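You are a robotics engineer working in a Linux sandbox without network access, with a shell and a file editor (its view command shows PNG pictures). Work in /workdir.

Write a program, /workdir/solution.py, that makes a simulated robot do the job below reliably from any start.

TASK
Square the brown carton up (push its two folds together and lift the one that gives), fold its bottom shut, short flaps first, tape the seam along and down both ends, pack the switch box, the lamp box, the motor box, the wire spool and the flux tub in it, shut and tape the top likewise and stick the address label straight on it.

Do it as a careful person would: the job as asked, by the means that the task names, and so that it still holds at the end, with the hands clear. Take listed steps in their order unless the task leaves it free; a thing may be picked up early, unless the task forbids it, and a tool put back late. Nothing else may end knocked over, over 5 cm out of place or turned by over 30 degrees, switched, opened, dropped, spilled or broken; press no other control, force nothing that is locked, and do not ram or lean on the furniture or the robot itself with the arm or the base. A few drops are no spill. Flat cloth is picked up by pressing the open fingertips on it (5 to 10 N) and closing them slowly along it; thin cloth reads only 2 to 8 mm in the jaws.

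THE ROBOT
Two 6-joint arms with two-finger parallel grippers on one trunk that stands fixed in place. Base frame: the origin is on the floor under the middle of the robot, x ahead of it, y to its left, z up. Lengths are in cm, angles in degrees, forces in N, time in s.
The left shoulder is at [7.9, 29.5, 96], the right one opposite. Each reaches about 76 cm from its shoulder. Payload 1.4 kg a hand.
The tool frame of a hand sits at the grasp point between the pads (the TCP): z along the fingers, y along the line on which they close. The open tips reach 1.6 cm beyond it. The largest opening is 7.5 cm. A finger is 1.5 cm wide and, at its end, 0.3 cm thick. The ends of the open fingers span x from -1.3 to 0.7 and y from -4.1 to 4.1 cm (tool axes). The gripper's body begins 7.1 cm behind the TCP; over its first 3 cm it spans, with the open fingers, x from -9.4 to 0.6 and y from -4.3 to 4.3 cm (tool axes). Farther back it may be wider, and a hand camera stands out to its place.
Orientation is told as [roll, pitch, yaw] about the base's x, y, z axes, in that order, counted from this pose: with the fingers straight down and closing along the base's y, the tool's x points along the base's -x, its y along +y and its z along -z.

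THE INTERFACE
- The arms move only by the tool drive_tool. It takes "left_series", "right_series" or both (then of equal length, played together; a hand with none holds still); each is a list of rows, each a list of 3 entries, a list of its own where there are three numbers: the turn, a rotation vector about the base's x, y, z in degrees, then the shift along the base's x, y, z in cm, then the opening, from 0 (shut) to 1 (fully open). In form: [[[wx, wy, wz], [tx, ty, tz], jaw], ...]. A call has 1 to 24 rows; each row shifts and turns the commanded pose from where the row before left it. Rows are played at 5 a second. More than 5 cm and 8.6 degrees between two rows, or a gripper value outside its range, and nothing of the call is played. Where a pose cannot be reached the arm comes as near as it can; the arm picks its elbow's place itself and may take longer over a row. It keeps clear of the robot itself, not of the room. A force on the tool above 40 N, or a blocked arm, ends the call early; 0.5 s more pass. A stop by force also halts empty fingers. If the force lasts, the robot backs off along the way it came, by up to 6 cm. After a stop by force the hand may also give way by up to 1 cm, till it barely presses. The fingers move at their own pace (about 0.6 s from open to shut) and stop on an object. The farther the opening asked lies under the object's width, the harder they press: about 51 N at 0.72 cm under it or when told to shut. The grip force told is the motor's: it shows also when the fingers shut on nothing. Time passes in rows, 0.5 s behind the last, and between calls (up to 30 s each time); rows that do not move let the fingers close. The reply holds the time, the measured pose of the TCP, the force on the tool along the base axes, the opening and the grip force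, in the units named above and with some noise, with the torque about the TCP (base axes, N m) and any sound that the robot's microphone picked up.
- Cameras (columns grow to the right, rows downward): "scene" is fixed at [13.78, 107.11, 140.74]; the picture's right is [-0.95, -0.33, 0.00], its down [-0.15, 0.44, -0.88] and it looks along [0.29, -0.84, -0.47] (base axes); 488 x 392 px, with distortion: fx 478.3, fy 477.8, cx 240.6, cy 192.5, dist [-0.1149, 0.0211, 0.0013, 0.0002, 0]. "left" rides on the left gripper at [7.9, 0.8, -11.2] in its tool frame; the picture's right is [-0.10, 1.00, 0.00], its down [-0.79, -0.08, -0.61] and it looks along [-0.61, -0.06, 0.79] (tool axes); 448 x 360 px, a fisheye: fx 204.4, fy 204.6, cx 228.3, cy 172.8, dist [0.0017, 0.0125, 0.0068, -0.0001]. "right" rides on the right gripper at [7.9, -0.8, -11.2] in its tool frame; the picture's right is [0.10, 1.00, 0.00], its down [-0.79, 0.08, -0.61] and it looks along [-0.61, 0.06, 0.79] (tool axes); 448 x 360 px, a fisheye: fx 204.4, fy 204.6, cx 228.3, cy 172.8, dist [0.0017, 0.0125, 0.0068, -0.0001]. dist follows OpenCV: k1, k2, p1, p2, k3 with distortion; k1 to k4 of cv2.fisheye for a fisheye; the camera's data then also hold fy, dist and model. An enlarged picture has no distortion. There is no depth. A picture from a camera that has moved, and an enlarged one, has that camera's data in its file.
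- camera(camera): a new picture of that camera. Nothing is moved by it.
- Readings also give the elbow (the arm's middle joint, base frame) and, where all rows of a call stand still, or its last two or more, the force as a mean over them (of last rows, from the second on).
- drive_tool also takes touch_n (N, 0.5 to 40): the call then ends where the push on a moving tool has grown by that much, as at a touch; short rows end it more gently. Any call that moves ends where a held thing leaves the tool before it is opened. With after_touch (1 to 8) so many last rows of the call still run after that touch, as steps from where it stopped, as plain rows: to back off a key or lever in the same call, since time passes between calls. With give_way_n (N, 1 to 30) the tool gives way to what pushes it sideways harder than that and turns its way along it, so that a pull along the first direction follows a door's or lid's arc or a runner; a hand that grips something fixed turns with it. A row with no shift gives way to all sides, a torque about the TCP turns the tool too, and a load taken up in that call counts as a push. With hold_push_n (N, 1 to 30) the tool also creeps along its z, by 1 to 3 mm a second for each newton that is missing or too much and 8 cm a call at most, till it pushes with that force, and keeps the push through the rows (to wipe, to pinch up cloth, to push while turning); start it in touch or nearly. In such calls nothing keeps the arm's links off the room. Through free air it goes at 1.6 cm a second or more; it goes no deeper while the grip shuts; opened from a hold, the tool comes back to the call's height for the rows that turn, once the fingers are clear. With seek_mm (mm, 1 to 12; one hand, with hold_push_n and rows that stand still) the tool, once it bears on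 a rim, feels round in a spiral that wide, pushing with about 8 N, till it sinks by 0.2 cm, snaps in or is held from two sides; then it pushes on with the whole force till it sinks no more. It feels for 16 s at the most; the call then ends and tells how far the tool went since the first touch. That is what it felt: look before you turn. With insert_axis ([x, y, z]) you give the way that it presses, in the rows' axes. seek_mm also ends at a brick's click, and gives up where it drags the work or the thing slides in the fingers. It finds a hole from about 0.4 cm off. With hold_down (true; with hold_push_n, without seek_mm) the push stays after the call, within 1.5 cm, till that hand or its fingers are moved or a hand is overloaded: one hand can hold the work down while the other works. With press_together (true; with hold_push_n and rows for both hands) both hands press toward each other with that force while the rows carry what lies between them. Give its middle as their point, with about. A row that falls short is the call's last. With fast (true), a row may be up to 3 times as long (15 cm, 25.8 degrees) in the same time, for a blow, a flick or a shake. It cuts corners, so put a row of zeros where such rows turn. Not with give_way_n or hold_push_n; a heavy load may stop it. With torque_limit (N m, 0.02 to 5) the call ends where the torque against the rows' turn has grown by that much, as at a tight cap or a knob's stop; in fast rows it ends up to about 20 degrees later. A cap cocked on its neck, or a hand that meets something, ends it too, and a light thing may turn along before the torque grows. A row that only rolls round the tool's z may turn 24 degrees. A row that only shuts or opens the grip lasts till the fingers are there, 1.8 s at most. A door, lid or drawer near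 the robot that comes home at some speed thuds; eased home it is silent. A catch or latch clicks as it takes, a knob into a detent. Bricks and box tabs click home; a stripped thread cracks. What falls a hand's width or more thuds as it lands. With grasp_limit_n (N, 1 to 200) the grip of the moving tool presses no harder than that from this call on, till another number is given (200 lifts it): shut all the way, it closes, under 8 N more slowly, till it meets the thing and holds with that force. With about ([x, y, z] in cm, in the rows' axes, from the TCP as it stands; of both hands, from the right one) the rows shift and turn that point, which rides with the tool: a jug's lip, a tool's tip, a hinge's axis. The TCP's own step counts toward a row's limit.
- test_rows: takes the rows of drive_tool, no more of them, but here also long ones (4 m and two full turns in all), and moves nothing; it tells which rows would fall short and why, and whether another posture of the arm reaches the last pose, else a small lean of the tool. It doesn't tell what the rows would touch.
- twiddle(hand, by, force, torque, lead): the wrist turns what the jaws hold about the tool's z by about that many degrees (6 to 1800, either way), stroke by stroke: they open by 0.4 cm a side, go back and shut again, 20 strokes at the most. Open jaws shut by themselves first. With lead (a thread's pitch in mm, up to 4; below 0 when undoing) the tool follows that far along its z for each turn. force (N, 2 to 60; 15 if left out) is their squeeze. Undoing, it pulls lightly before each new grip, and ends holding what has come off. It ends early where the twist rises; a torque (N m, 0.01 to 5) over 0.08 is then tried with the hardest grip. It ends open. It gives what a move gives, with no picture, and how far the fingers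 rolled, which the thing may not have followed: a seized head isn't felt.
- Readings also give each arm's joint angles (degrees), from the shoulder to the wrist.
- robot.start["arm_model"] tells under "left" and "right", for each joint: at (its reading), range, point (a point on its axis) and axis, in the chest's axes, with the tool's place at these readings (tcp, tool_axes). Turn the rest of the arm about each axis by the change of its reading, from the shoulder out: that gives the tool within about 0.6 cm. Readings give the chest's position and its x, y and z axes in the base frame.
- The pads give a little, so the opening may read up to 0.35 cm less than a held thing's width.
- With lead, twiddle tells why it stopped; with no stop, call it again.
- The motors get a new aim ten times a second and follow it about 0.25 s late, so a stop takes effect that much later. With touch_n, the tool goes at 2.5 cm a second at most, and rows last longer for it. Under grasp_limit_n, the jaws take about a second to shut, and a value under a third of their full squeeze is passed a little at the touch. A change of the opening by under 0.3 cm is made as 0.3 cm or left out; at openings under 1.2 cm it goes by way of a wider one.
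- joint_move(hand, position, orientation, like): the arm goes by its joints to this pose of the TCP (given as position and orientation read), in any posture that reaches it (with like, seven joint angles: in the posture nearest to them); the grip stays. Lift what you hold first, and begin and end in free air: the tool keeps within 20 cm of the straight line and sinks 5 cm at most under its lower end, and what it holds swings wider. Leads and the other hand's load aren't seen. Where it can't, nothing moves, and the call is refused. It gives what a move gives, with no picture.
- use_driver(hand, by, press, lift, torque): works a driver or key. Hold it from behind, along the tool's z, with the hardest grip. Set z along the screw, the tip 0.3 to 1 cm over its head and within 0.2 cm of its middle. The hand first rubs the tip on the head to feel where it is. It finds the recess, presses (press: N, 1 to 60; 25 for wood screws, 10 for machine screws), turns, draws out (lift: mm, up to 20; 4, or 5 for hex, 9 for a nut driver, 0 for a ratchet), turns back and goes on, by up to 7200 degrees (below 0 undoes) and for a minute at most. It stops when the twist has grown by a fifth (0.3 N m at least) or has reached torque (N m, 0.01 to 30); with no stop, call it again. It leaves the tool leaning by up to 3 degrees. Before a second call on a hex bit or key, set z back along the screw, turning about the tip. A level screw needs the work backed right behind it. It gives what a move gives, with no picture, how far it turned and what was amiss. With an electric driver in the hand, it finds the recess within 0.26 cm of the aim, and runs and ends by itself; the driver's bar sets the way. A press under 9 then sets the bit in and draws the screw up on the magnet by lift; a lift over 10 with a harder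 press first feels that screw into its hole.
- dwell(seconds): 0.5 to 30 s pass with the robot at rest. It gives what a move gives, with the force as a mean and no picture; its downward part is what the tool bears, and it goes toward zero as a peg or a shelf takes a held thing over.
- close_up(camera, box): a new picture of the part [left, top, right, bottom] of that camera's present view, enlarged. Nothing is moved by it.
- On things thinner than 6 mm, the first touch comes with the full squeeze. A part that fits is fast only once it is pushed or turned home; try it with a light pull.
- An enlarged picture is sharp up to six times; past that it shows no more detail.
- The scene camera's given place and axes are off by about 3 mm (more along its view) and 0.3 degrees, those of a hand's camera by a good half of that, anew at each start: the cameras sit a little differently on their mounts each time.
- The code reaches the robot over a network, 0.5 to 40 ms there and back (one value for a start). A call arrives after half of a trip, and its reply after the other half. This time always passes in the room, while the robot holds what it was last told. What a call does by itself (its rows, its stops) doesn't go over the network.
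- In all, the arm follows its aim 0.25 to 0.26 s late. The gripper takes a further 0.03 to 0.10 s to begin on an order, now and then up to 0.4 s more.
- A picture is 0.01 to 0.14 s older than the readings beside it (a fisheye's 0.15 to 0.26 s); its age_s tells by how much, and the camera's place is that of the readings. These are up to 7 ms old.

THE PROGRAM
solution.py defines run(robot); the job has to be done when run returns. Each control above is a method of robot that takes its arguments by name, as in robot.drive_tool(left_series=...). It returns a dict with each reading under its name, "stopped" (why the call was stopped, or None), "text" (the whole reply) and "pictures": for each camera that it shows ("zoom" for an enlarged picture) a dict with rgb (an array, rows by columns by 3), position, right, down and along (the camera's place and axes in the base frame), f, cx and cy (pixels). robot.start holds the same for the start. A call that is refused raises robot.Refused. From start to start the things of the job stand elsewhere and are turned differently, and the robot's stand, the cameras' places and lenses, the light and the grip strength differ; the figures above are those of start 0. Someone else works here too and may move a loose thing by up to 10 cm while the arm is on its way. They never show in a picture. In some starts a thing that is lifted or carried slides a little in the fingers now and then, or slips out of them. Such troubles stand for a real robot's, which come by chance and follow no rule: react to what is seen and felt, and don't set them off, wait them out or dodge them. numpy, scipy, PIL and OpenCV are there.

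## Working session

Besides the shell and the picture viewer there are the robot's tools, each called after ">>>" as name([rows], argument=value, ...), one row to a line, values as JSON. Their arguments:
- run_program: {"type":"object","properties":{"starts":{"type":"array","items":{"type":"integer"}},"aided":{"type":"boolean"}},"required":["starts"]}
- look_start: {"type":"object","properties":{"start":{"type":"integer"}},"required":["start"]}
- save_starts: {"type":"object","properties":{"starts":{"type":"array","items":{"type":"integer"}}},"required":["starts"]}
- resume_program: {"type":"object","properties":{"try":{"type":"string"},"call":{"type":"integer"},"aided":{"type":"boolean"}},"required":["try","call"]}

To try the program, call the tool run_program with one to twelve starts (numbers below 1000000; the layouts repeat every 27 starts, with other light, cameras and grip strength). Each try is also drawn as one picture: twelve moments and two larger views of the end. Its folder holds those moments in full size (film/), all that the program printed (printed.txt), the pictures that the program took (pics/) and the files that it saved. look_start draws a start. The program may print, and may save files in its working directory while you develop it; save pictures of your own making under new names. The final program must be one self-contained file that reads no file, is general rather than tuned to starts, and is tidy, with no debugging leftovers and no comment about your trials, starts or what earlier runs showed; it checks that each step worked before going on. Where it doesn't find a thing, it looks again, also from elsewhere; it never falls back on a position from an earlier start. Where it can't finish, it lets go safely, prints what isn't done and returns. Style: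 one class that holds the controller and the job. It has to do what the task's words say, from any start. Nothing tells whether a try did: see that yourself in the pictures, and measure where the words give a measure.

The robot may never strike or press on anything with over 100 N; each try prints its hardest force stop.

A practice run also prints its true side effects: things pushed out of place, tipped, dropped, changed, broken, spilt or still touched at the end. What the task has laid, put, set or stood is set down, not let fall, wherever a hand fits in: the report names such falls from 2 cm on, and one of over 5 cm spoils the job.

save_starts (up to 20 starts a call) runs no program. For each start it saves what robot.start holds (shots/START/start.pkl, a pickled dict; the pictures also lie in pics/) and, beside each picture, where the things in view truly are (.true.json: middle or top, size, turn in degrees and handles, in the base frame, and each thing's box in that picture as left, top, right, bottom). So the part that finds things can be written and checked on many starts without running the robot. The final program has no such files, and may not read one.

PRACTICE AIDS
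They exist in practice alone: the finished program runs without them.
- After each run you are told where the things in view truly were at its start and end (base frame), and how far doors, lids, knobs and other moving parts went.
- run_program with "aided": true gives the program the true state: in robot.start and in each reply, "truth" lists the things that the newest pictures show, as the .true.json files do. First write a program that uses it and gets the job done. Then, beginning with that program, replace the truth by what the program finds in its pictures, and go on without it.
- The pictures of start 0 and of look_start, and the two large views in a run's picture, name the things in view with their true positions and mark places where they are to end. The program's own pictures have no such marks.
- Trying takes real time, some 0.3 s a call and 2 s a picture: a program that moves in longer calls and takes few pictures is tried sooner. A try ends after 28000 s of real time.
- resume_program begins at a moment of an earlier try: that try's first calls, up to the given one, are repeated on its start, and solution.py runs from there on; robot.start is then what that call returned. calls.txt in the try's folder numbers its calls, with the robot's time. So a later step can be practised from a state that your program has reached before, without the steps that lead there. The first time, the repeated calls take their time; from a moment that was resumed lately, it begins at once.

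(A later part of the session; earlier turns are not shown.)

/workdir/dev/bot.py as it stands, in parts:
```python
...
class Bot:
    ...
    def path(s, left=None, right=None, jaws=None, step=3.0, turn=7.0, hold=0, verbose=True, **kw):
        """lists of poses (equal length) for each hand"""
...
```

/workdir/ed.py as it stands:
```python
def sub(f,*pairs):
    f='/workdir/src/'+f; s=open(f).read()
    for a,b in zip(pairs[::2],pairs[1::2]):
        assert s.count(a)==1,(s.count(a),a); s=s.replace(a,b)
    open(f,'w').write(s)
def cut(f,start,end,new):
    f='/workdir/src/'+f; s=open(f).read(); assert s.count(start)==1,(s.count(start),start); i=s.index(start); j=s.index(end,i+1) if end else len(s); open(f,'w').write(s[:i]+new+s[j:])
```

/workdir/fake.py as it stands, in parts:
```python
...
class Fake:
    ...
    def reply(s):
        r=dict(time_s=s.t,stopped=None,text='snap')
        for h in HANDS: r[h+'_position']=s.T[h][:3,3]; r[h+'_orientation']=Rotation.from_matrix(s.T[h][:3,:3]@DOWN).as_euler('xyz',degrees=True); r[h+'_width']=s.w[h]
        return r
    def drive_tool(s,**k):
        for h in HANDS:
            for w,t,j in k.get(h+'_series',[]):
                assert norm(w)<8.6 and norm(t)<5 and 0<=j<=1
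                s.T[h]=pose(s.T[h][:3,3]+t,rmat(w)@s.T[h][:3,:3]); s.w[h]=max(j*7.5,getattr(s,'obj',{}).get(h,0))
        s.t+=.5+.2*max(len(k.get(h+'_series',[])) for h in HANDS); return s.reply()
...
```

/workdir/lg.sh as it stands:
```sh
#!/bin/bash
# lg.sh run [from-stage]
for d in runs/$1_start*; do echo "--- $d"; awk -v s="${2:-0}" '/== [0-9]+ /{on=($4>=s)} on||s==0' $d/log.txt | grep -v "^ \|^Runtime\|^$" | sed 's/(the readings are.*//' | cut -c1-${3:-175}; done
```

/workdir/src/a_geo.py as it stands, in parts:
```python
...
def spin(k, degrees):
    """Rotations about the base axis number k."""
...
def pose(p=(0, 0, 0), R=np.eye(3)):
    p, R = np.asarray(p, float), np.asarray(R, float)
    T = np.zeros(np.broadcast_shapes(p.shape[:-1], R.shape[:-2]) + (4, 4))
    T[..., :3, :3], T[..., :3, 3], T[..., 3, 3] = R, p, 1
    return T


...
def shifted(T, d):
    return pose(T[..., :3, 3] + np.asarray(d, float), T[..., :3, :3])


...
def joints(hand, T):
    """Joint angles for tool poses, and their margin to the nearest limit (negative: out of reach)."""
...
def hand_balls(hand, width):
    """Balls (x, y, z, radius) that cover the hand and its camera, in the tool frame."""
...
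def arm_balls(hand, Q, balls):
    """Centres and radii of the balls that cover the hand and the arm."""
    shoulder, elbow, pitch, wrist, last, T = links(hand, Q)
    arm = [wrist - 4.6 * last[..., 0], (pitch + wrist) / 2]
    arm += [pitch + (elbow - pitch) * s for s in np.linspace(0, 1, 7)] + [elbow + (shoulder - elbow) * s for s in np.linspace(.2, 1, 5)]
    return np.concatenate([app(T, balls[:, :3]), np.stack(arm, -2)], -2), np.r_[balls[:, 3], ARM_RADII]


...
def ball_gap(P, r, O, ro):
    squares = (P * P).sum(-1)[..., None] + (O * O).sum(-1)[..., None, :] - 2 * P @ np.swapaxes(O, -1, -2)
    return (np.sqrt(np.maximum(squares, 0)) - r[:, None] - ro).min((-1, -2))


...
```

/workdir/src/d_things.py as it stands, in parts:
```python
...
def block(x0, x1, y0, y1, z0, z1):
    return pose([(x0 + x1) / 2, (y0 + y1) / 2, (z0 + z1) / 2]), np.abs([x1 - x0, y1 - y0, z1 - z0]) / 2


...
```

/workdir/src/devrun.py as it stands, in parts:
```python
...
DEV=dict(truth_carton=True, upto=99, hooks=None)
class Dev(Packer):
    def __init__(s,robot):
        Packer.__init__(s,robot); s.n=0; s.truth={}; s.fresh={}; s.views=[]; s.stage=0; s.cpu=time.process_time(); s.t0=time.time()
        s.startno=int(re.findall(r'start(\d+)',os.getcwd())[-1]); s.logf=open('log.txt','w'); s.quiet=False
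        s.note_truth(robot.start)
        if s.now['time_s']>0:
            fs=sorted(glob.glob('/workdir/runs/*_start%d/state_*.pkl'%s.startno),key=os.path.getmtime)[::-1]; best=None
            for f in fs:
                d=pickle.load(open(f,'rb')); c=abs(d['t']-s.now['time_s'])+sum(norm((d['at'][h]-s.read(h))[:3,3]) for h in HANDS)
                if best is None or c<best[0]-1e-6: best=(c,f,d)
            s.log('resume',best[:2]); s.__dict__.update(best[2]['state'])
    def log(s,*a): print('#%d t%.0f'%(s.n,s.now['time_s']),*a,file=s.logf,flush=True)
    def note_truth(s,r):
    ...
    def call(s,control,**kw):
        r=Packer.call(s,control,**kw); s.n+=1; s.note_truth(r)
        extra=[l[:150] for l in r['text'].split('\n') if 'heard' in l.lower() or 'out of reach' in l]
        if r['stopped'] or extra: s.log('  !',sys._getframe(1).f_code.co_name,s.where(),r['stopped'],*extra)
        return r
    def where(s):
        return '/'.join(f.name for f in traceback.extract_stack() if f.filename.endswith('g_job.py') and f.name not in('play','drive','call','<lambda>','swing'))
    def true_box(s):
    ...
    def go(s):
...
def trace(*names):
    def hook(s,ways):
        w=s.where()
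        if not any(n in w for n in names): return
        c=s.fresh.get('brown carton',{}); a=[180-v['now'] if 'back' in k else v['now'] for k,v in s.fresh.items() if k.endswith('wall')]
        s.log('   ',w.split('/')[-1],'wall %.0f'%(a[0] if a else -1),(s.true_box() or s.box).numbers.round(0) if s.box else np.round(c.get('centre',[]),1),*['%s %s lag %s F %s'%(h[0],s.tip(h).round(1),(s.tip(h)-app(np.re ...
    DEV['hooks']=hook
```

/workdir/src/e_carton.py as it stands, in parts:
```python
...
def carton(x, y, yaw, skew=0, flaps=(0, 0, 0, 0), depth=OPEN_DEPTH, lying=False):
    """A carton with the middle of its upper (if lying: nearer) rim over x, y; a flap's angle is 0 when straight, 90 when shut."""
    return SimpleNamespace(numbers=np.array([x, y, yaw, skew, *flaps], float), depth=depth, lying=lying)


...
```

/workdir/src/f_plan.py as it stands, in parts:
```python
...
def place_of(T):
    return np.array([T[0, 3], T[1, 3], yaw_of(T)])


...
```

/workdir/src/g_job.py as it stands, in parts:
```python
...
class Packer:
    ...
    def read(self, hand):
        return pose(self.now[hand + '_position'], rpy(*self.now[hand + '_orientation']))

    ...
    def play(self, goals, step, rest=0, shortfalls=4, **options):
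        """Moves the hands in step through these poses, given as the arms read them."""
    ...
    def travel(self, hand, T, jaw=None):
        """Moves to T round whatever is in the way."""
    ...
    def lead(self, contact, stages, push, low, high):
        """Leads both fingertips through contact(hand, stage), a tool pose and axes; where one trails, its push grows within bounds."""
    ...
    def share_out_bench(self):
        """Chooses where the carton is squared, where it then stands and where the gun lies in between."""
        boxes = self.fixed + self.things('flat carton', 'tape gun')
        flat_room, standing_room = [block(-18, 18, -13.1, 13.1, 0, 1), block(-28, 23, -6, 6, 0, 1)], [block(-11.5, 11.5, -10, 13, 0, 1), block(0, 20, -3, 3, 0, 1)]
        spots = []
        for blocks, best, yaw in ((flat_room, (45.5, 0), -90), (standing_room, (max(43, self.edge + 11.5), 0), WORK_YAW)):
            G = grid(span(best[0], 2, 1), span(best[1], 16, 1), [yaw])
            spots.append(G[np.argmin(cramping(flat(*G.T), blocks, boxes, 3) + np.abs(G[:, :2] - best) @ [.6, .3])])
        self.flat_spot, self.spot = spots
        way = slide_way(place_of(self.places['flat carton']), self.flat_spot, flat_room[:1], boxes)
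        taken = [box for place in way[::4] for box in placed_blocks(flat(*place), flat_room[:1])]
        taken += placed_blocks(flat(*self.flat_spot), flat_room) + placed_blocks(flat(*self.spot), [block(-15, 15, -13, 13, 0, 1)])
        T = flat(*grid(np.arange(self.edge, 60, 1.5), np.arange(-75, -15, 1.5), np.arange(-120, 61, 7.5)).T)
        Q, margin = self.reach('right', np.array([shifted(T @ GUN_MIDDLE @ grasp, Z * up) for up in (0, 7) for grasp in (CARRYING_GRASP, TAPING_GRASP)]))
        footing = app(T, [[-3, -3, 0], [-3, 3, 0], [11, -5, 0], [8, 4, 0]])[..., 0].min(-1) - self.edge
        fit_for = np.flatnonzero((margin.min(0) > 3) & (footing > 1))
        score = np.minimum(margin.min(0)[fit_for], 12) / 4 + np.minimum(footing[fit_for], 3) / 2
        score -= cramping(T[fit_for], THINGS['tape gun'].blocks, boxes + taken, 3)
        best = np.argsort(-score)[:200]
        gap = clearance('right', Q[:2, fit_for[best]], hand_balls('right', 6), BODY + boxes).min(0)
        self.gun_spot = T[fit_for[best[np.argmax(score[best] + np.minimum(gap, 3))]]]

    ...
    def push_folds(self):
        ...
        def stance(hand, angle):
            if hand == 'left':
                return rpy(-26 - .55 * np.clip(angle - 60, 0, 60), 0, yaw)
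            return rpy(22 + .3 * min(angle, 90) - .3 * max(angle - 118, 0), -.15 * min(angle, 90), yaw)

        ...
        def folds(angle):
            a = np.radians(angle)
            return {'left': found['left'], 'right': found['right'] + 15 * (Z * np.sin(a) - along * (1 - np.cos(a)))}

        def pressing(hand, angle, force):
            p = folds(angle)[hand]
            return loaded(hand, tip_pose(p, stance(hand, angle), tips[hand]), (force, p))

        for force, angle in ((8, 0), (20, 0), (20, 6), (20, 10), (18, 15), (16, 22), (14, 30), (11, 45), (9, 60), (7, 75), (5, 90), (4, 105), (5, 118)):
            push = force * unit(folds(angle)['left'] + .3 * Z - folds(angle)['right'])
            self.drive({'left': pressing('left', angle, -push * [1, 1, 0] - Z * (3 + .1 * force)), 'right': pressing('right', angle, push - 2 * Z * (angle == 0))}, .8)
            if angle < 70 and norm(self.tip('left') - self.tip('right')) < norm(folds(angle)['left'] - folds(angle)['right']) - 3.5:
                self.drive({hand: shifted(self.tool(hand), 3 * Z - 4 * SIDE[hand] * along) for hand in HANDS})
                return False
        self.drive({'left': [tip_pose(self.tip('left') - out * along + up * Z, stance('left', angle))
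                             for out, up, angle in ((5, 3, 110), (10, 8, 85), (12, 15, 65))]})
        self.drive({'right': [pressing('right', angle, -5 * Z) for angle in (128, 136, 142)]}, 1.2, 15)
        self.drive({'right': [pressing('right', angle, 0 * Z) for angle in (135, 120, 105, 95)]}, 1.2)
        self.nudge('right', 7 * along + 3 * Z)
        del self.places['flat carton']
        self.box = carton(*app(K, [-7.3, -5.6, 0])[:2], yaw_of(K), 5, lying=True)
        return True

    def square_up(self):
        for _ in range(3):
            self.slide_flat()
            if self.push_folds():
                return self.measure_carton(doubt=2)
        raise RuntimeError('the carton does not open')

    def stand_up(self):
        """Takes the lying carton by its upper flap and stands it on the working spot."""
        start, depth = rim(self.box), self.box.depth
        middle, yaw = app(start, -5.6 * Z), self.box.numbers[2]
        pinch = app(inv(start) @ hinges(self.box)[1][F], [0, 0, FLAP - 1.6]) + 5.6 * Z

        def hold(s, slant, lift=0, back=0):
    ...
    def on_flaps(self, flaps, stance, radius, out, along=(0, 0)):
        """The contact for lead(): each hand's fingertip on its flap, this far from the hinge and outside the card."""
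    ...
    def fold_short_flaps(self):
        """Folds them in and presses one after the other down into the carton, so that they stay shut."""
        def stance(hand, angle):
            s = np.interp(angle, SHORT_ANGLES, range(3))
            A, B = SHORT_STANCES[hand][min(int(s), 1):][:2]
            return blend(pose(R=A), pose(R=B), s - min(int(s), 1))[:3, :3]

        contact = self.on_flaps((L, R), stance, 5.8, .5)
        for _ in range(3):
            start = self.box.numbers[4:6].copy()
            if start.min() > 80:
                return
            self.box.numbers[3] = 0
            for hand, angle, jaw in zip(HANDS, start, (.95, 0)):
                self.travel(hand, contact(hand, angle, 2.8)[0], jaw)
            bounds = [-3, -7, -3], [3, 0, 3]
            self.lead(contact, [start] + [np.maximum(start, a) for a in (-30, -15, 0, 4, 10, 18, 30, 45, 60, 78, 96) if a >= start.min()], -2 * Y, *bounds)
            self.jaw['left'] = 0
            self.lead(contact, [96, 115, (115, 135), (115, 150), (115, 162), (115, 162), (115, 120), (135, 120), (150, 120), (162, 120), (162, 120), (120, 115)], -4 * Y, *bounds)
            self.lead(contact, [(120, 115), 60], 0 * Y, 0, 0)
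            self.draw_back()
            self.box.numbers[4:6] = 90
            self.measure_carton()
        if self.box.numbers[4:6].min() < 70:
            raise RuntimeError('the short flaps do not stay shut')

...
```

```bash
cd /workdir; cat > solution.py <<'E'
import sys; sys.path.insert(0,'/workdir/src')
from devrun import *
def wall(s):
    s.call('camera',camera='scene'); return [round(180-v['now'] if 'back' in k else v['now'],1) for k,v in s.fresh.items() if k.endswith('wall')][:1]
def run(robot):
    d=Dev(robot); d.jaw['right']=.2; d.aim['right']=A=d.read('right')
    way=[shifted(A,s) for s in ([0,-1.5,4.5],[0,-4,6.5],[0,-7,8],[0,-10,8.5],[0,-14,9])]
    for T in (10,30,30):
        d.call('dwell',seconds=T); d.log('held',T,wall(d))
        d.play({'right':way},1.2,3); d.log('free',wall(d))
        d.play({'right':way[::-1]+[A]},1.2,3); d.log('again',wall(d))
E
```

```text
(no output)
```

>>> resume_program(try="079_start1", call=105, aided=true)

```text
start 1: the program ran to its end; ended at 307 s after 18 calls; force stops 0; side effects: parcel right is still touched; picture: runs/082_start1/film.png
truly, at the start (base frame, cm): brown carton middle [52.3, 15.6, 74.2], turned -91.0 degrees; switch box middle [48.6, 40.3, 75.6], turned -82.0 degrees; brown carton inside top [47.3, 15.6, 81.8], turned -91.0 degrees; lamp box middle [56.7, 44.7, 75.7], turned 7.0 degrees; motor box middle [56.8, 37.1, 76.1], turned 2.0 degrees; wire spool middle [40.8, 43.7, 75.8], turned 95.0 degrees; flux tub middle [41.6, 35.7, 76.3], turned -85.0 degrees; address label middle [60.3, -36.1, 81.5], turned -87.0 degrees; brown carton back bottom flap middle [42.8, 0.7, 75.1], turned to 0.0 degrees (shut 90.0, open 0.0); brown carton front bottom flap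 middle [42.9, 15.7, 74.2], turned to 0.0 degrees (shut 90.0, open 0.0); brown carton left bottom flap middle [43.3, 18.7, 74.8], turned to 0.0 degrees (shut 90.0, open 0.0); brown carton back wall middle [52.1, 0.6, 75.1], turned to 178.0 degrees (shut 90.0, open 0.0); brown carton left wall middle [52.3, 18.6, 74.8], turned to 2.0 degrees (shut 90.0, open 0.0); order tray middle [49.1, 40.3, 74.6], turned -85.0 degrees; blue tape gun middle [51.7, -18.1, 76.9], turned 11.0 degrees; brown carton back top flap middle [61.5, 0.5, 75.1], turned to 0.0 degrees (shut 90.0, open 0.0)
truly, at the end (base frame, cm): switch box middle [48.6, 40.3, 75.6], turned -82.0 degrees; lamp box middle [56.7, 44.7, 75.7], turned 7.0 degrees; motor box middle [56.8, 37.1, 76.1], turned 2.0 degrees; wire spool middle [40.8, 43.7, 75.8], turned 95.0 degrees; flux tub middle [41.6, 35.7, 76.3], turned -85.0 degrees; address label middle [60.3, -36.1, 81.5], turned -87.0 degrees; brown carton right wall middle [44.3, 6.1, 81.8], turned to 99.3 degrees (shut 90.0, open 0.0); brown carton right top flap middle [53.2, 4.8, 81.8], turned to 0.0 degrees (shut 90.0, open 0.0); brown carton left wall middle [47.5, 27.3, 81.7], turned to 99.3 degrees (shut 90.0, open 0.0); brown carton right bottom flap middle [35.4, 7.5, 81.8], turned to 0.0 degrees (shut 90.0, open 0.0); brown carton back wall middle [46.1, 17.9, 89.3], turned to 80.7 degrees (shut 90.0, open 0.0); brown carton left bottom flap middle [38.6, 28.6, 81.7], turned to -0.0 degrees (shut 90.0, open 0.0); brown carton left top flap middle [56.4, 25.9, 81.7], turned to -0.0 degrees (shut 90.0, open 0.0); brown carton back bottom flap middle [36.8, 19.3, 89.3], turned to 0.0 degrees (shut 90.0, open 0.0); brown carton back top flap middle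 [55.4, 16.5, 89.3], turned to 0.0 degrees (shut 90.0, open 0.0); brown carton front bottom flap middle [36.5, 16.9, 74.2], turned to 0.6 degrees (shut 90.0, open 0.0)
truly, parts that move: brown carton back bottom flap turns from 90 (shut) to 0 (open) degrees: 0 at the start, 0 to 0 on the way, 0 at the end; brown carton front bottom flap turns from 90 (shut) to 0 (open) degrees: 0 at the start, 0 to 0.6 on the way, 0.6 at the end; brown carton left bottom flap turns from 90 (shut) to 0 (open) degrees: 0 at the start, 0 to 0 on the way, -0 at the end; brown carton back wall turns from 90 (shut) to 0 (open) degrees: 178 at the start, 45 to 178 on the way, 80.7 at the end; brown carton left wall turns from 90 (shut) to 0 (open) degrees: 2 at the start, 2 to 135 on the way, 99.3 at the end; brown carton back top flap turns from 90 (shut) to 0 (open) degrees: 0 at the start, 0 to 0 on the way, 0 at the end; brown carton left top flap turns from 90 (shut) to 0 (open) degrees: 0 at the start, 0 to 0 on the way, -0 at the end; brown carton front top flap turns from 90 (shut) to 0 (open) degrees: 0 at the start, 0 to 0 on the way, 0 at the end
```

```bash
cd /workdir; ./lg.sh 082 0 190
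```

```text
--- runs/082_start1
#0 t207 resume (np.float64(32.49363482765847), '/workdir/runs/079_start1/state_03.pkl')
#2 t217 held 10 [135.0]
#4 t222 free [80.5]
#6 t227 again [109.3]
#8 t257 held 30 [109.3]
#10 t262 free [92.3]
#12 t267 again [103.1]
#14 t297 held 30 [103.1]
#16 t302 free [92.3]
#18 t307 again [99.3]
```

```bash
cd /workdir; python - <<'E'
from ed import *
sub('g_job.py',"""for angle in (128, 136, 142)]}, 1.2, 15)
""","""for angle in (128, 136, 142)]}, 1.2)
        self.call('dwell', seconds=30)
""")
E
cat > solution.py <<'E'
import sys; sys.path.insert(0,'/workdir/src')
from devrun import *
def run(robot):
    trace('push_folds','stand_up'); DEV['upto']=4
    Dev(robot).go()
E
```

```text
(no output)
```

>>> resume_program(try="079_start13", call=72, aided=true)

```text
start 13: the program ran to its end; ended at 225 s after 39 calls; force stops 0; side effects: none; picture: runs/083_start13/film.png
truly, at the start (base frame, cm): brown carton middle [54.3, 24.0, 74.2], turned -96.0 degrees; switch box middle [53.8, 46.5, 75.6], turned -89.0 degrees; brown carton inside top [49.4, 24.6, 81.8], turned -96.0 degrees; lamp box middle [62.4, 50.0, 75.7], turned 0.0 degrees; motor box middle [61.7, 42.4, 76.1], turned -5.0 degrees; wire spool middle [46.4, 50.8, 75.8], turned 88.0 degrees; flux tub middle [46.4, 42.8, 76.3], turned -92.0 degrees; address label middle [54.1, -31.6, 81.5], turned -70.0 degrees; brown carton back bottom flap middle [43.4, 10.1, 75.1], turned to 0.0 degrees (shut 90.0, open 0.0); brown carton back wall middle [52.7, 9.1, 75.1], turned to 178.0 degrees (shut 90.0, open 0.0); brown carton front bottom flap middle [45.0, 25.0, 74.2], turned to 0.0 degrees (shut 90.0, open 0.0); brown carton left bottom flap middle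 [45.7, 28.0, 74.8], turned to 0.0 degrees (shut 90.0, open 0.0); blue tape gun middle [52.5, -12.0, 76.9], turned 8.0 degrees; brown carton back top flap middle [62.0, 8.1, 75.1], turned to 0.0 degrees (shut 90.0, open 0.0); brown carton left wall middle [54.7, 27.0, 74.8], turned to 2.0 degrees (shut 90.0, open 0.0)
truly, at the end (base frame, cm): brown carton middle [45.9, 6.0, 74.2], turned -91.0 degrees; switch box middle [53.8, 46.5, 75.6], turned -89.0 degrees; brown carton inside top [41.0, 6.1, 81.8], turned -91.0 degrees; lamp box middle [62.4, 50.0, 75.7], turned 0.0 degrees; motor box middle [61.7, 42.4, 76.1], turned -5.0 degrees; wire spool middle [46.4, 50.8, 75.8], turned 88.0 degrees; flux tub middle [46.4, 42.8, 76.3], turned -92.0 degrees; address label middle [54.1, -31.6, 81.5], turned -70.0 degrees; brown carton right wall middle [45.5, -12.0, 74.4], turned to 2.0 degrees (shut 90.0, open 0.0); brown carton left wall middle [46.0, 9.0, 74.8], turned to 2.0 degrees (shut 90.0, open 0.0); brown carton back wall middle [45.5, -9.0, 75.1], turned to 178.0 degrees (shut 90.0, open 0.0); brown carton right bottom flap middle [36.5, -11.8, 74.4], turned to 0.1 degrees (shut 90.0, open 0.0); brown carton left bottom flap middle [37.0, 9.2, 74.8], turned to 0.0 degrees (shut 90.0, open 0.0); brown carton right top flap middle [54.5, -12.2, 74.4], turned to 0.0 degrees (shut 90.0, open 0.0); brown carton left top flap middle [55.0, 8.8, 74.8], turned to 0.0 degrees (shut 90.0, open 0.0); brown carton back bottom flap middle [36.2, -8.8, 75.1], turned to 0.0 degrees (shut 90.0, open 0.0)
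truly, parts that move: brown carton back bottom flap turns from 90 (shut) to 0 (open) degrees: 0 at the start, 0 to 0 on the way, 0 at the end; brown carton back wall turns from 90 (shut) to 0 (open) degrees: 178 at the start, 178 to 178 on the way, 178 at the end; brown carton front bottom flap turns from 90 (shut) to 0 (open) degrees: 0 at the start, 0 to 0.1 on the way, 0.1 at the end; brown carton left bottom flap turns from 90 (shut) to 0 (open) degrees: 0 at the start, 0 to 0 on the way, 0 at the end; brown carton back top flap turns from 90 (shut) to 0 (open) degrees: 0 at the start, 0 to 0 on the way, 0 at the end; brown carton left wall turns from 90 (shut) to 0 (open) degrees: 2 at the start, 2 to 2 on the way, 2 at the end; brown carton left top flap turns from 90 (shut) to 0 (open) degrees: 0 at the start, 0 to 0 on the way, 0 at the end; brown carton front top flap turns from 90 (shut) to 0 (open) degrees: 0 at the start, 0 to 0 on the way, 0 at the end
FAILED 2 RuntimeError('the carton does not open')
```

```bash
cd /workdir; ./lg.sh 083 0 190 | sed -n '4,9p;19,40p'
```

```text
#3 t143   found flat carton [ 53.5  16.2 -96.3] off [ 0.4  0.1 -0.1] -0.3 1.07
#18 t172   found flat carton [ 45.4   0.4 -92.3] off [ 0.1 -0.3  0.2] 0.7 0.97
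#21 t183     push_folds wall 2 [46.1  8.  74.2] l [46.3 20.  73.8] lag [0.1 0.1 0.7] F [-0.  0.  3.] r [ 44.8 -19.8  75.9] lag [ 0.2 -0.   3. ] F [-7. -1. 14.]
#22 t186     push_folds wall 2 [46.   7.6 74.2] l [46.  17.9 73.9] lag [-0.1  0.4 -0.2] F [ 2.  1. -1.] r [ 44.6 -17.3  76.4] lag [-0.1  0.1  0.1] F [-2.  0.  0.]
#23 t187     push_folds wall 2 [46.   7.6 74.2] l [46.  20.1 78.6] lag [-0.2  0.1 -0.3] F [ 5.  1. -2.] r [ 44.6 -19.4  78.5] lag [-0.1  0.4 -0.2] F [ 6. -0. -2.]
#26 t192   found flat carton [ 45.3  -0.3 -91.9] off [ 0.4 -0.4  0.1] 0.1 0.95
```

```bash
cd /workdir; export OMP_NUM_THREADS=1 OPENBLAS_NUM_THREADS=1; python - <<'E'
from ed import *
sub('g_job.py',"block(-28, 23, -6, 6, 0, 1)","block(-28, 27, -3, 9.5, 0, 1)")
sub('devrun.py',"s.__dict__.update(best[2]['state'])","s.__dict__.update(best[2]['state'])\n            if s.stage==1: s.share_out_bench(); s.log('  spots',s.flat_spot,s.spot,place_of(s.gun_spot))")
E
cat > fk.sh <<'E'
#!/bin/bash
export OMP_NUM_THREADS=1 OPENBLAS_NUM_THREADS=1
echo 0 2 5 6 7 8 9 13 14 21 23 25 | tr ' ' '\n' | xargs -P2 -I{} sh -c 'python fake.py {} >/dev/null 2>/tmp/fake_err{}.txt'
for n in 0 2 5 6 7 8 9 13 14 21 23 25; do echo -n "$n "; grep -h "$1\|FAILED" /tmp/fake_start$n/log.txt | cut -c1-150; tail -1 /tmp/fake_err$n.txt; done
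E
chmod +x fk.sh; ./fk.sh "spots\|close\|beyond"
```

```text
0 #0 t0   spots [ 45.5 -14.  -90. ] [ 43.9  -3.  -35. ] [ 39.9 -51.  -90. ] edge 32.400000000000006
#40 t72   close left square_up/push_folds 0.0 other 26.3
#41 t74 FAILED squaring the carton :
2 #0 t0   spots [ 45.5   6.  -90. ] [ 43.   0. -35.] [ 30.3 -28.5 -75. ] edge 22.8
#40 t72 FAILED squaring the carton :
5 #0 t0   spots [ 45.5  -9.  -90. ] [ 43.   0. -35.] [ 33.3 -40.5 -75. ] edge 22.8
#53 t95   close left square_up/push_folds 0.4 other 26.3
#54 t97 FAILED squaring the carton :
6 #0 t0   spots [ 45.5  -3.  -90. ] [ 43.   0. -35.] [ 35.5 -51.  -90. ] edge 28.0
#42 t75   close left square_up/push_folds 0.3 other 26.3
#43 t77 FAILED squaring the carton :
7 #0 t0   spots [ 45.5 -14.  -90. ] [ 42.  -3. -35.] [ 31.1 -51.  -97.5] edge 17.6
#42 t73   close left square_up/push_folds 0.4 other 26.3
#43 t75 FAILED squaring the carton :
8 #0 t0   spots [ 43.5   2.  -90. ] [ 41.   0. -35.] [ 26.6 -42.  -90. ] edge 17.6
#40 t76   close left square_up/push_folds 0.3 other 26.3
#41 t78 FAILED squaring the carton :
9 #0 t0   spots [ 45.5  -4.  -90. ] [ 44.3   0.  -35. ] [ 40.3 -43.5 -82.5] edge 32.8
#40 t72   close left square_up/push_folds -0.1 other 26.3
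#41 t74 FAILED squaring the carton :
13 #0 t0   spots [ 45.5   5.  -90. ] [ 44.3   0.  -35. ] [ 40.3 -31.5 -82.5] edge 32.8
#42 t80 FAILED squaring the carton :
14 #0 t0   spots [ 44.5  -4.  -90. ] [ 42.   0. -35.] [ 26.6 -31.5 -82.5] edge 17.6
#40 t69   close left square_up/push_folds 0.3 other 26.3
#41 t71 FAILED squaring the carton :
21 #0 t0   spots [ 45.5   6.  -90. ] [ 43.   0. -35.] [  39.6  -40.5 -105. ] edge 27.6
#43 t78   close left square_up/push_folds 0.3 other 26.3
#44 t79 FAILED squaring the carton :
23 #0 t0   spots [ 45.5   0.  -90. ] [ 43.   0. -35.] [ 41.1 -40.5 -75. ] edge 27.6
#43 t76 FAILED squaring the carton :
25 #0 t0   spots [ 45.5   4.  -90. ] [ 43.   0. -35.] [ 35.1 -39.  -82.5] edge 27.6
#41 t72 FAILED squaring the carton :
```

```bash
cd /workdir; export OMP_NUM_THREADS=1 OPENBLAS_NUM_THREADS=1; python - <<'E'
from ed import *
sub('g_job.py',"rpy(-26 - .55 * np.clip(angle - 60, 0, 60), 0, yaw)","rpy(-np.interp(angle, [60, 90, 112], [26, 34, 51]), 0, yaw)",
"(4, 105), (5, 118))","(4, 102), (5, 112))","for angle in (128, 136, 142)]","for angle in (118, 128, 136, 142)]",
"((5, 3, 110), (10, 8, 85), (12, 15, 65))","((4, 3, 108), (9, 8, 90), (12, 15, 65))")
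s=open('fake.py').read().replace("    def drive_tool(s,**k):","    def dwell(s,seconds): s.t+=seconds; return s.reply()\n    def drive_tool(s,**k):"); open('fake.py','w').write(s)
E
./fk.sh "close\|beyond\|done"
```

```text
0 #372 t734 == done real 18 cpu 18
2 #50 t123   beyond reach left stand_up -2 [ 35.  53.  14.  92.  97. -12.]
#379 t751 == done real 18 cpu 18
5 #384 t748 == done real 20 cpu 20
6 #374 t747 == done real 20 cpu 20
7 #373 t733 == done real 22 cpu 20
8 #375 t751 == done real 25 cpu 24
9 #369 t731 == done real 19 cpu 18
13 #52 t135   beyond reach left stand_up -3 [32. 55. 14. 91. 93. -9.]
#55 t141   beyond reach left stand_up -3 [29. 53. 14. 93. 88. -6.]
#374 t751 == done real 21 cpu 20
14 #370 t722 == done real 22 cpu 21
21 #54 t130   beyond reach left stand_up -2 [ 35.  53.  14.  92.  97. -12.]
#383 t772 == done real 21 cpu 20
23 #380 t755 == done real 21 cpu 20
25 #51 t126   beyond reach left stand_up -4 [ 36.  53.  14.  92.  98. -12.]
#379 t754 == done real 20 cpu 19
```

>>> resume_program(try="079_start13", call=60, aided=true)

```text
start 13: the program ran to its end; ended at 244 s after 68 calls; force stops 0; side effects: none; picture: runs/084_start13/film.png
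truly, at the start (base frame, cm): brown carton middle [54.3, 24.0, 74.2], turned -96.0 degrees; switch box middle [53.8, 46.5, 75.6], turned -89.0 degrees; brown carton inside top [49.4, 24.6, 81.8], turned -96.0 degrees; lamp box middle [62.4, 50.0, 75.7], turned 0.0 degrees; motor box middle [61.7, 42.4, 76.1], turned -5.0 degrees; wire spool middle [46.4, 50.8, 75.8], turned 88.0 degrees; flux tub middle [46.4, 42.8, 76.3], turned -92.0 degrees; address label middle [54.1, -31.6, 81.5], turned -70.0 degrees; brown carton back bottom flap middle [43.4, 10.1, 75.1], turned to 0.0 degrees (shut 90.0, open 0.0); brown carton back wall middle [52.7, 9.1, 75.1], turned to 178.0 degrees (shut 90.0, open 0.0); brown carton front bottom flap middle [45.0, 25.0, 74.2], turned to 0.0 degrees (shut 90.0, open 0.0); brown carton left bottom flap middle [45.7, 28.0, 74.8], turned to 0.0 degrees (shut 90.0, open 0.0); blue tape gun middle [52.5, -12.0, 76.9], turned 8.0 degrees; brown carton back top flap middle [62.0, 8.1, 75.1], turned to 0.0 degrees (shut 90.0, open 0.0); brown carton left wall middle [54.7, 27.0, 74.8], turned to 2.0 degrees (shut 90.0, open 0.0)
truly, at the end (base frame, cm): brown carton middle [38.8, -5.4, 87.1], turned -35.0 degrees; switch box middle [53.8, 46.5, 75.6], turned -89.0 degrees; brown carton inside top [43.2, 0.9, 92.1], turned -35.0 degrees; lamp box middle [62.4, 50.0, 75.7], turned 0.0 degrees; motor box middle [61.7, 42.4, 76.1], turned -5.0 degrees; wire spool middle [46.4, 50.8, 75.8], turned 88.0 degrees; flux tub middle [46.4, 42.8, 76.3], turned -92.0 degrees; address label middle [54.1, -31.6, 81.5], turned -70.0 degrees; brown carton front bottom flap middle [38.8, -5.4, 96.5], turned to 0.2 degrees (shut 90.0, open 0.0); brown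 carton left bottom flap middle [34.8, 6.8, 96.1], turned to -0.0 degrees (shut 90.0, open 0.0); brown carton back bottom flap middle [48.3, 6.8, 96.5], turned to -0.6 degrees (shut 90.0, open 0.0); brown carton right bottom flap middle [52.3, -5.5, 96.1], turned to 0.1 degrees (shut 90.0, open 0.0); brown carton left wall middle [34.8, 6.8, 87.1], turned to 86.8 degrees (shut 90.0, open 0.0); brown carton back wall middle [48.3, 6.7, 87.1], turned to 93.2 degrees (shut 90.0, open 0.0); brown carton right wall middle [52.3, -5.5, 87.1], turned to 86.8 degrees (shut 90.0, open 0.0); brown carton front top flap middle [38.9, -5.3, 77.8], turned to 1.4 degrees (shut 90.0, open 0.0)
truly, parts that move: brown carton back bottom flap turns from 90 (shut) to 0 (open) degrees: 0 at the start, -13.3 to 1.3 on the way, -0.6 at the end; brown carton back wall turns from 90 (shut) to 0 (open) degrees: 178 at the start, 45 to 178 on the way, 93.2 at the end; brown carton front bottom flap turns from 90 (shut) to 0 (open) degrees: 0 at the start, 0 to 0.2 on the way, 0.2 at the end; brown carton left bottom flap turns from 90 (shut) to 0 (open) degrees: 0 at the start, 0 to 0 on the way, -0 at the end; brown carton back top flap turns from 90 (shut) to 0 (open) degrees: 0 at the start, 0 to 0 on the way, -0 at the end; brown carton left wall turns from 90 (shut) to 0 (open) degrees: 2 at the start, 2 to 135 on the way, 86.8 at the end; brown carton left top flap turns from 90 (shut) to 0 (open) degrees: 0 at the start, 0 to 0 on the way, -0 at the end; brown carton front top flap turns from 90 (shut) to 0 (open) degrees: 0 at the start, 0 to 1.4 on the way, 1.4 at the end
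done
```

```bash
cd /workdir; ./lg.sh 084 0 190 | sed -n '7,11p;21,40p'
```

```text
#15 t113   found flat carton [ 53.5  16.1 -96.3] off [ 0.4 -0.  -0.2] -0.3 1.08
#28 t141   found flat carton [ 45.5   5.3 -90.2] off [ 0.2 -0.4  0.1] -0.2 1.00
#31 t151     push_folds wall 2 [45.9 13.  74.2] l [45.8 25.  73.8] lag [0.2 0.1 0.7] F [-5. -0.  3.] r [ 45.7 -14.9  74.1] lag [ 0.2 -0.   1.3] F [-2. -1.  5.]
#32 t153     push_folds wall 2 [45.9 13.  74.2] l [45.6 23.2 73.9] lag [ 0.   0.8 -0.2] F [2. 2. 1.] r [ 45.6 -13.2  74.4] lag [ 0.1 -0.8  0. ] F [-2. -1. -1.]
#33 t155     push_folds wall 2 [45.9 13.  74.2] l [45.6 23.  73.9] lag [ 0.7  3.1 -0.1] F [-1.  7.  4.] r [ 45.5 -13.   74.5] lag [ 0.2 -3.4 -0.7] F [ 5. -6.  0.]
#43 t167     push_folds wall 91 [45.8 12.8 74.3] l [45.6 23.2 73.9] lag [0.5 1.2 0.5] F [-0.  2.  3.] r [45.3  2.1 88.8] lag [ 0.4 -0.6  0.6] F [-2. -2.  1.]
#44 t168     push_folds wall 103 [45.8 12.9 74.3] l [45.6 23.2 73.9] lag [0.4 0.6 0.8] F [-2.  0.  3.] r [45.4  5.2 88.4] lag [ 0.4 -0.3  0.6] F [-2. -2.  1.]
#45 t170     push_folds wall 114 [45.7 13.  74.4] l [45.6 23.2 74. ] lag [0.5 0.7 1. ] F [-2.  1.  3.] r [45.4  8.  87.6] lag [0.6 0.  1.1] F [-3. -3.  1.]
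#46 t172     push_folds wall 113 [45.7 13.1 74.2] l [45.6 35.1 88.8] lag [-0.  -0.1 -0.2] F [-5. -2. -2.]
#47 t175     push_folds wall 135 [46.  13.6 74.2] r [45.7 13.2 84.2] lag [1.2 1.4 4.5] F [ 0. -2.  8.]
#49 t209     push_folds wall 93 [46.1 13.7 74.2] r [46.   3.5 88.8] lag [ 0.2  0.2 -0.3] F [-2. -1. -2.]
#50 t210     nudge wall 92 [46.1 13.7 74.2] r [46.2 -3.4 91.6] lag [ 0.2  0.1 -0.2] F [-0. -0. -0.]
#54 t215   carton true [ 40.5  14.1 -90.8  -2.4  -0.    0.1   0.2   0. ] tilt 0 dz 0.0 lying off [-0.6 -1.5  0.6  7.4  0.  -0.1 -0.2  0. ]
#54 t215 == 3 standing it bottom up real 240 cpu 11
#58 t229     arrive wall 92 [ 41.  14. -91.  -2.  -0.   0.   0.   0.] l [36.3 14.  88.8] lag [ 0.1  0.3 -0. ] F [-2.  2.  3.]
#60 t232   beyond reach left stand_up -2 [ 34.  52.  14.  92.  97. -14.]
#61 t235     stand_up wall 89 [ 43.   1. -35.   1.  -0.   0.   0.  -4.] l [49.1  6.1 98.8] lag [ 0.   0.1 -0.6] F [-0.  0. -2.]
#62 t237     stand_up wall 87 [ 44.   1. -35.   3.  -0.   0.   0.   1.] l [49.2  6.1 97.1] lag [0.1 0.1 0.2] F [ 4. -2.  3.]
#64 t239     stand_up wall 87 [ 44.   1. -35.   3.  -0.   0.   0.  -1.] l [ 47.7   7.2 101.3] lag [ 0.   0.2 -0.3] F [-7.  4. -6.]
#68 t244   carton true [ 43.6   0.7 -35.1   3.1  -0.    0.1   0.2  -0.6] tilt 0 dz 0.0  off [ 0.7 -0.7  0.1 -5.6  0.  -0.1 -0.2  0.6]
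#68 t244 == done real 296 cpu 12
```

```bash
cd /workdir; python - <<'E'
from ed import *
sub('g_job.py',"seconds=30","seconds=15")
cut('g_job.py',"""        contact = self.on_flaps((L, R), stance, 5.8, .5)""","""            self.lead(contact, [(120, 115), 60]""","""        for _ in range(3):
            start = self.box.numbers[4:6].copy()
            if start.min() > 80:
                return
            contact = self.on_flaps((L, R), stance, 5.8, .5, [np.clip(-.7 - .2 * self.box.numbers[3], -2.5, 2)] * 2)
            self.box.numbers[3] = 0
            for hand, angle in zip(HANDS, start):
                self.travel(hand, contact(hand, angle, 3)[0], 0)
            stages = [start] + [np.maximum(start, a) for a in (-30, -15, 0, 8, 18, 30, 45, 60, 78, 96, 115) if a > start.min()]
            stages += [(115, 135), (115, 150), (115, 162), (115, 162), (115, 120), (135, 120), (150, 120), (162, 120), (162, 120), (120, 115)]
            self.lead(contact, stages, -2 * Y, [-3, -7, -3], [3, 0, 3])
""")
E
cat > solution.py <<'E'
import sys; sys.path.insert(0,'/workdir/src')
from devrun import *
def run(robot):
    trace('fold_short'); DEV['upto']=5
    Dev(robot).go()
E
```

```text
(no output)
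```

>>> resume_program(try="079_start1", call=124, aided=true)

```text
start 1: the program ran to its end; ended at 291 s after 26 calls; force stops 0; side effects: none; picture: runs/085_start1/film.png
truly, at the start (base frame, cm): brown carton middle [52.3, 15.6, 74.2], turned -91.0 degrees; switch box middle [48.6, 40.3, 75.6], turned -82.0 degrees; brown carton inside top [47.3, 15.6, 81.8], turned -91.0 degrees; lamp box middle [56.7, 44.7, 75.7], turned 7.0 degrees; motor box middle [56.8, 37.1, 76.1], turned 2.0 degrees; wire spool middle [40.8, 43.7, 75.8], turned 95.0 degrees; flux tub middle [41.6, 35.7, 76.3], turned -85.0 degrees; address label middle [60.3, -36.1, 81.5], turned -87.0 degrees; brown carton back bottom flap middle [42.8, 0.7, 75.1], turned to 0.0 degrees (shut 90.0, open 0.0); brown carton front bottom flap middle [42.9, 15.7, 74.2], turned to 0.0 degrees (shut 90.0, open 0.0); brown carton left bottom flap middle [43.3, 18.7, 74.8], turned to 0.0 degrees (shut 90.0, open 0.0); brown carton back wall middle [52.1, 0.6, 75.1], turned to 178.0 degrees (shut 90.0, open 0.0); brown carton left wall middle [52.3, 18.6, 74.8], turned to 2.0 degrees (shut 90.0, open 0.0); order tray middle [49.1, 40.3, 74.6], turned -85.0 degrees; blue tape gun middle [51.7, -18.1, 76.9], turned 11.0 degrees; brown carton back top flap middle [61.5, 0.5, 75.1], turned to 0.0 degrees (shut 90.0, open 0.0)
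truly, at the end (base frame, cm): brown carton middle [42.8, -10.4, 87.1], turned 53.0 degrees; switch box middle [48.6, 40.3, 75.6], turned -82.0 degrees; brown carton inside top [36.7, -5.8, 92.1], turned 53.0 degrees; lamp box middle [56.7, 44.7, 75.7], turned 7.0 degrees; motor box middle [56.8, 37.1, 76.1], turned 2.0 degrees; wire spool middle [40.8, 43.7, 75.8], turned 95.0 degrees; flux tub middle [41.6, 35.7, 76.3], turned -85.0 degrees; address label middle [60.3, -36.1, 81.5], turned -87.0 degrees; brown carton front bottom flap middle [42.7, -10.4, 96.5], turned to 1.4 degrees (shut 90.0, open 0.0); brown carton left bottom flap middle [35.0, -11.3, 96.1], turned to -0.9 degrees (shut 90.0, open 0.0); brown carton back bottom flap middle [40.3, 4.6, 96.5], turned to 1.4 degrees (shut 90.0, open 0.0); brown carton left wall middle [35.0, -11.3, 87.1], turned to 45.6 degrees (shut 90.0, open 0.0); brown carton right bottom flap middle [48.1, 5.5, 96.1], turned to -1.2 degrees (shut 90.0, open 0.0); brown carton back wall middle [40.3, 4.6, 87.1], turned to 134.4 degrees (shut 90.0, open 0.0); brown carton right wall middle [48.1, 5.5, 87.1], turned to 45.6 degrees (shut 90.0, open 0.0); brown carton left top flap middle [35.0, -11.3, 78.2], turned to -0.5 degrees (shut 90.0, open 0.0)
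truly, parts that move: brown carton back bottom flap turns from 90 (shut) to 0 (open) degrees: 0 at the start, -4.8 to 9.7 on the way, 1.4 at the end; brown carton front bottom flap turns from 90 (shut) to 0 (open) degrees: 0 at the start, -1.1 to 2.2 on the way, 1.4 at the end; brown carton left bottom flap turns from 90 (shut) to 0 (open) degrees: 0 at the start, -1 to 6.7 on the way, -0.9 at the end; brown carton back wall turns from 90 (shut) to 0 (open) degrees: 178 at the start, 98 to 178 on the way, 134.4 at the end; brown carton left wall turns from 90 (shut) to 0 (open) degrees: 2 at the start, 2 to 82 on the way, 45.6 at the end; brown carton back top flap turns from 90 (shut) to 0 (open) degrees: 0 at the start, -3.9 to 1 on the way, 0.8 at the end; brown carton right bottom flap turns from 90 (shut) to 0 (open) degrees: 0 at the start, -7.6 to 7.6 on the way, -1.2 at the end; brown carton right wall turns from 90 (shut) to 0 (open) degrees: 82 at the start, 5.8 to 82 on the way, 45.6 at the end
FAILED 4 RuntimeError('no way is free for the left hand')
```

```bash
cd /workdir; ./lg.sh 085 0 190 | sed 's/lag \[[^]]*\]//g' | head -32
```

```text
--- runs/085_start1
#0 t246 resume (np.float64(0.17864763012390728), '/workdir/runs/079_start1/state_04.pkl')
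#0 t246 == 4 folding the short flaps of the bottom real 0 cpu 0
#3 t254     lead wall 82 [ 42.  -1. -25.   8.   6.   5.   1.  -1.] l [33.   4.6 98.1]  F [-3.  1. -1.] r [52.6 -3.3 98.8]  F [ 0. -3.  0.]
#4 t255     lead wall 74 [ 41.  -2. -16.  15.   7.   8.   1.  -1.] l [33.4  4.3 97.5]  F [-2.  2. -1.] r [51.8 -3.4 97.4]  F [7. 1. 4.]
#5 t256     lead wall 53 [40. -3. -1. 36.  4.  6. -1. -2.] l [34.6  2.8 98.1]  F [-3.  2.  0.] r [51.  -2.4 97.3]  F [-5. -2. -2.]
#6 t258     lead wall 37 [40. -2.  4. 52.  1.  6. -1. -3.] l [35.8  2.1 97.8]  F [-4.  2.  4.] r [49.9 -1.9 96.6]  F [-6. -4. -2.]
#7 t259     lead wall 24 [40. -1.  8. 65.  1.  5. -1. -4.] l [36.9  1.5 97.6]  F [-6.  4.  8.] r [48.6 -1.3 95.3]  F [ 2. -2.  1.]
#8 t261     lead wall 15 [41. -1. 11. 74.  1.  4. -1. -4.] l [37.8  0.6 97.4]  F [-5.  2. 15.] r [48.1 -1.  93.4]  F [-3. -4. -1.]
#9 t262     lead wall 10 [41. -1. 12. 79.  1.  3. -1. -4.] l [38.2  0.1 96.8]  F [-11.   2.  19.] r [48.1 -0.7 92. ]  F [-2. -4. -0.]
#10 t264     lead wall 6 [42. -1. 14. 83.  1.  2. -1. -5.] l [38.7 -0.5 96.4]  F [-8.  1. 21.] r [47.2 -0.8 89.9]  F [-4. -3.  1.]
#11 t266     lead wall 37 [41. -1. 40. 52.  1.  1.  2. -2.] l [33.   7.1 85.2]  F [ 0. -0. -2.] r [51.7  0.8 91.4]  F [5. 1. 7.]
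#12 t269     lead wall 22 [41. -3. 51. 66. -0.  4.  1. -3.] l [37.6  1.1 90.6]  F [-1.  0.  1.] r [51.5 -2.3 90.4]  F [-3. -3.  9.]
#13 t270     lead wall 24 [41. -3. 51. 65. -0.  6.  1. -4.] l [37.4  1.2 90.5]  F [-1.  2.  2.] r [53.  -3.1 90.7]  F [ 6.  4. 14.]
#14 t271     lead wall 24 [41. -3. 51. 65. -0.  6.  1. -4.] l [37.2  1.4 90.5]  F [-1.  1.  2.] r [52.8 -3.  90.7]  F [ 4. -0. 13.]
#15 t274     lead wall 32 [  42.   -2. -124.   57.    1.   -0.   -1.    2.] l [37.1  1.7 90.3]  F [-1. -1.  2.] r [47.  -1.3 88.4]  F [-2. -1.  1.]
#16 t276     lead wall 22 [  43.   -3. -124.   67.   -2.   -1.    3.    2.] l [37.7  2.1 90.2]  F [-1.  1.  7.] r [48.  -0.9 90. ]  F [-3. -2.  0.]
#17 t278     lead wall 21 [  43.   -3. -124.   68.   -6.   -1.    8.    2.] l [37.   2.5 90.6]  F [-2.  4. 13.] r [48.5 -0.7 89.2]  F [4. 1. 0.]
#18 t279     lead wall 20 [  43.   -3. -124.   69.   -8.   -1.   10.    2.] l [36.3  2.7 91.2]  F [-2.  4. 19.] r [49.  -0.7 90.3]  F [-2. -2.  1.]
#19 t280     lead wall 20 [  43.   -3. -124.   69.   -8.   -1.   10.    2.] l [36.3  2.7 91.1]  F [-1.  5. 20.] r [47.9 -1.1 89.3]  F [-2. -1.  0.]
#20 t283     lead wall 34 [40. -3. 54. 55. -1. -1.  1.  1.] l [32.9  3.6 86.1]  F [1. 0. 0.] r [48.3 -0.2 90.3]  F [5. 2. 1.]
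#21 t286     lead wall 44 [  41.   -2. -123.   45.   -1.   -1.    2.    2.] l [36.6  2.  95.6]  F [ 2. -2.  1.] r [48.8 -0.9 95.3]  F [-8. -2. -3.]
#22 t287     draw_back wall 44 [  42.   -2. -123.   45.   -1.   -1.    2.    2.] l [33.9  4.  99. ]  F [-3.  2. -2.] r [48.4 -3.9 98.7]  F [-6. -1. -3
#26 t291   carton true [41.6 -2.9 52.3 43.5 -0.9 -1.2  1.4  1.4] tilt 0 dz 0.0  off [  1.1   3.4 -87.3 -43.5  90.9  91.2  -0.8  -2.8]
#26 t291   travel failed left [ 34.23 -16.48  99.19] [ 67.  68.  14. 127. 130. 130.] margin -50 gaps [ 5.5  -0.82]
#26 t291 FAILED folding the short flaps of the bottom s.stage,text,'real %.0f cpu %.0f'%(time.time()-s.t0,time.process_time()-s.cpu)); step(); s.stage+=1
```

```bash
cd /workdir; export OMP_NUM_THREADS=1 OPENBLAS_NUM_THREADS=1; python - <<'E'
import sys; sys.path.insert(0,'src')
from lib import *
for x in (41,44.5):
  b=carton(x,0,-35); S=rim(b)
  for h,k in zip(HANDS,(F,N)):
    for al in (-4,0,4):
      out=[]
      for sl in (10,20,30,40,50,60):
        T=S@pose([al,7.67*SIDE[h],FLAP-1.6],zy(spin(1,-sl)@-Z,Y)); q,m=joints(h,np.array([T,T@pose(-4*Z)])); out.append('%d:%4.0f'%(sl,m.min()))
      print(x,h,al,*out)
  for sl,sr,al in ((40,30,0),(40,40,0),(45,30,3),(45,20,3)):
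    A=[arm_balls(h,joints(h,S@pose([a,7.67*SIDE[h],FLAP-1.6],zy(spin(1,-s)@-Z,Y)))[0],hand_balls(h,3)) for h,s,a in zip(HANDS,(sl,sr),(-2,al))]; print(sl,sr,al,ball_gap(*A[0],*A[1]))
E
```

```text
41 left -4 10:  -2 20:  18 30:  35 40:  50 50:  58 60:  45
41 left 0 10: -14 20:  10 30:  28 40:  47 50:  64 60:  52
41 left 4 10: -20 20:  -4 30:  16 40:  34 50:  51 60:  61
41 right -4 10:  -3 20:  -1 30:  -1 40:  -2 50:  -5 60: -11
41 right 0 10:  -3 20:   1 30:   3 40:   4 50:   4 60:   0
41 right 4 10:  -5 20:   1 30:   6 40:  10 50:  12 60:  12
40 30 0 4.243542571496565
40 40 0 4.220793173860839
45 30 3 5.015776109963912
45 20 3 6.1660896540405545
44.5 left -4 10: -14 20:  13 30:  31 40:  50 50:  65 60:  51
44.5 left 0 10: -17 20:  -2 30:  19 40:  37 50:  54 60:  59
44.5 left 4 10: -30 20: -13 30:   6 40:  24 50:  41 60:  57
44.5 right -4 10:  -7 20:  -3 30:  -1 40:   0 50:  -1 60:  -5
44.5 right 0 10:  -9 20:  -2 30:   2 40:   6 50:   7 60:   7
44.5 right 4 10: -15 20:  -3 30:   5 40:  11 50:  15 60:  18
40 30 0 4.506921568194489
40 40 0 4.368027745757727
45 30 3 5.198304078469645
45 20 3 6.352895976237354
```

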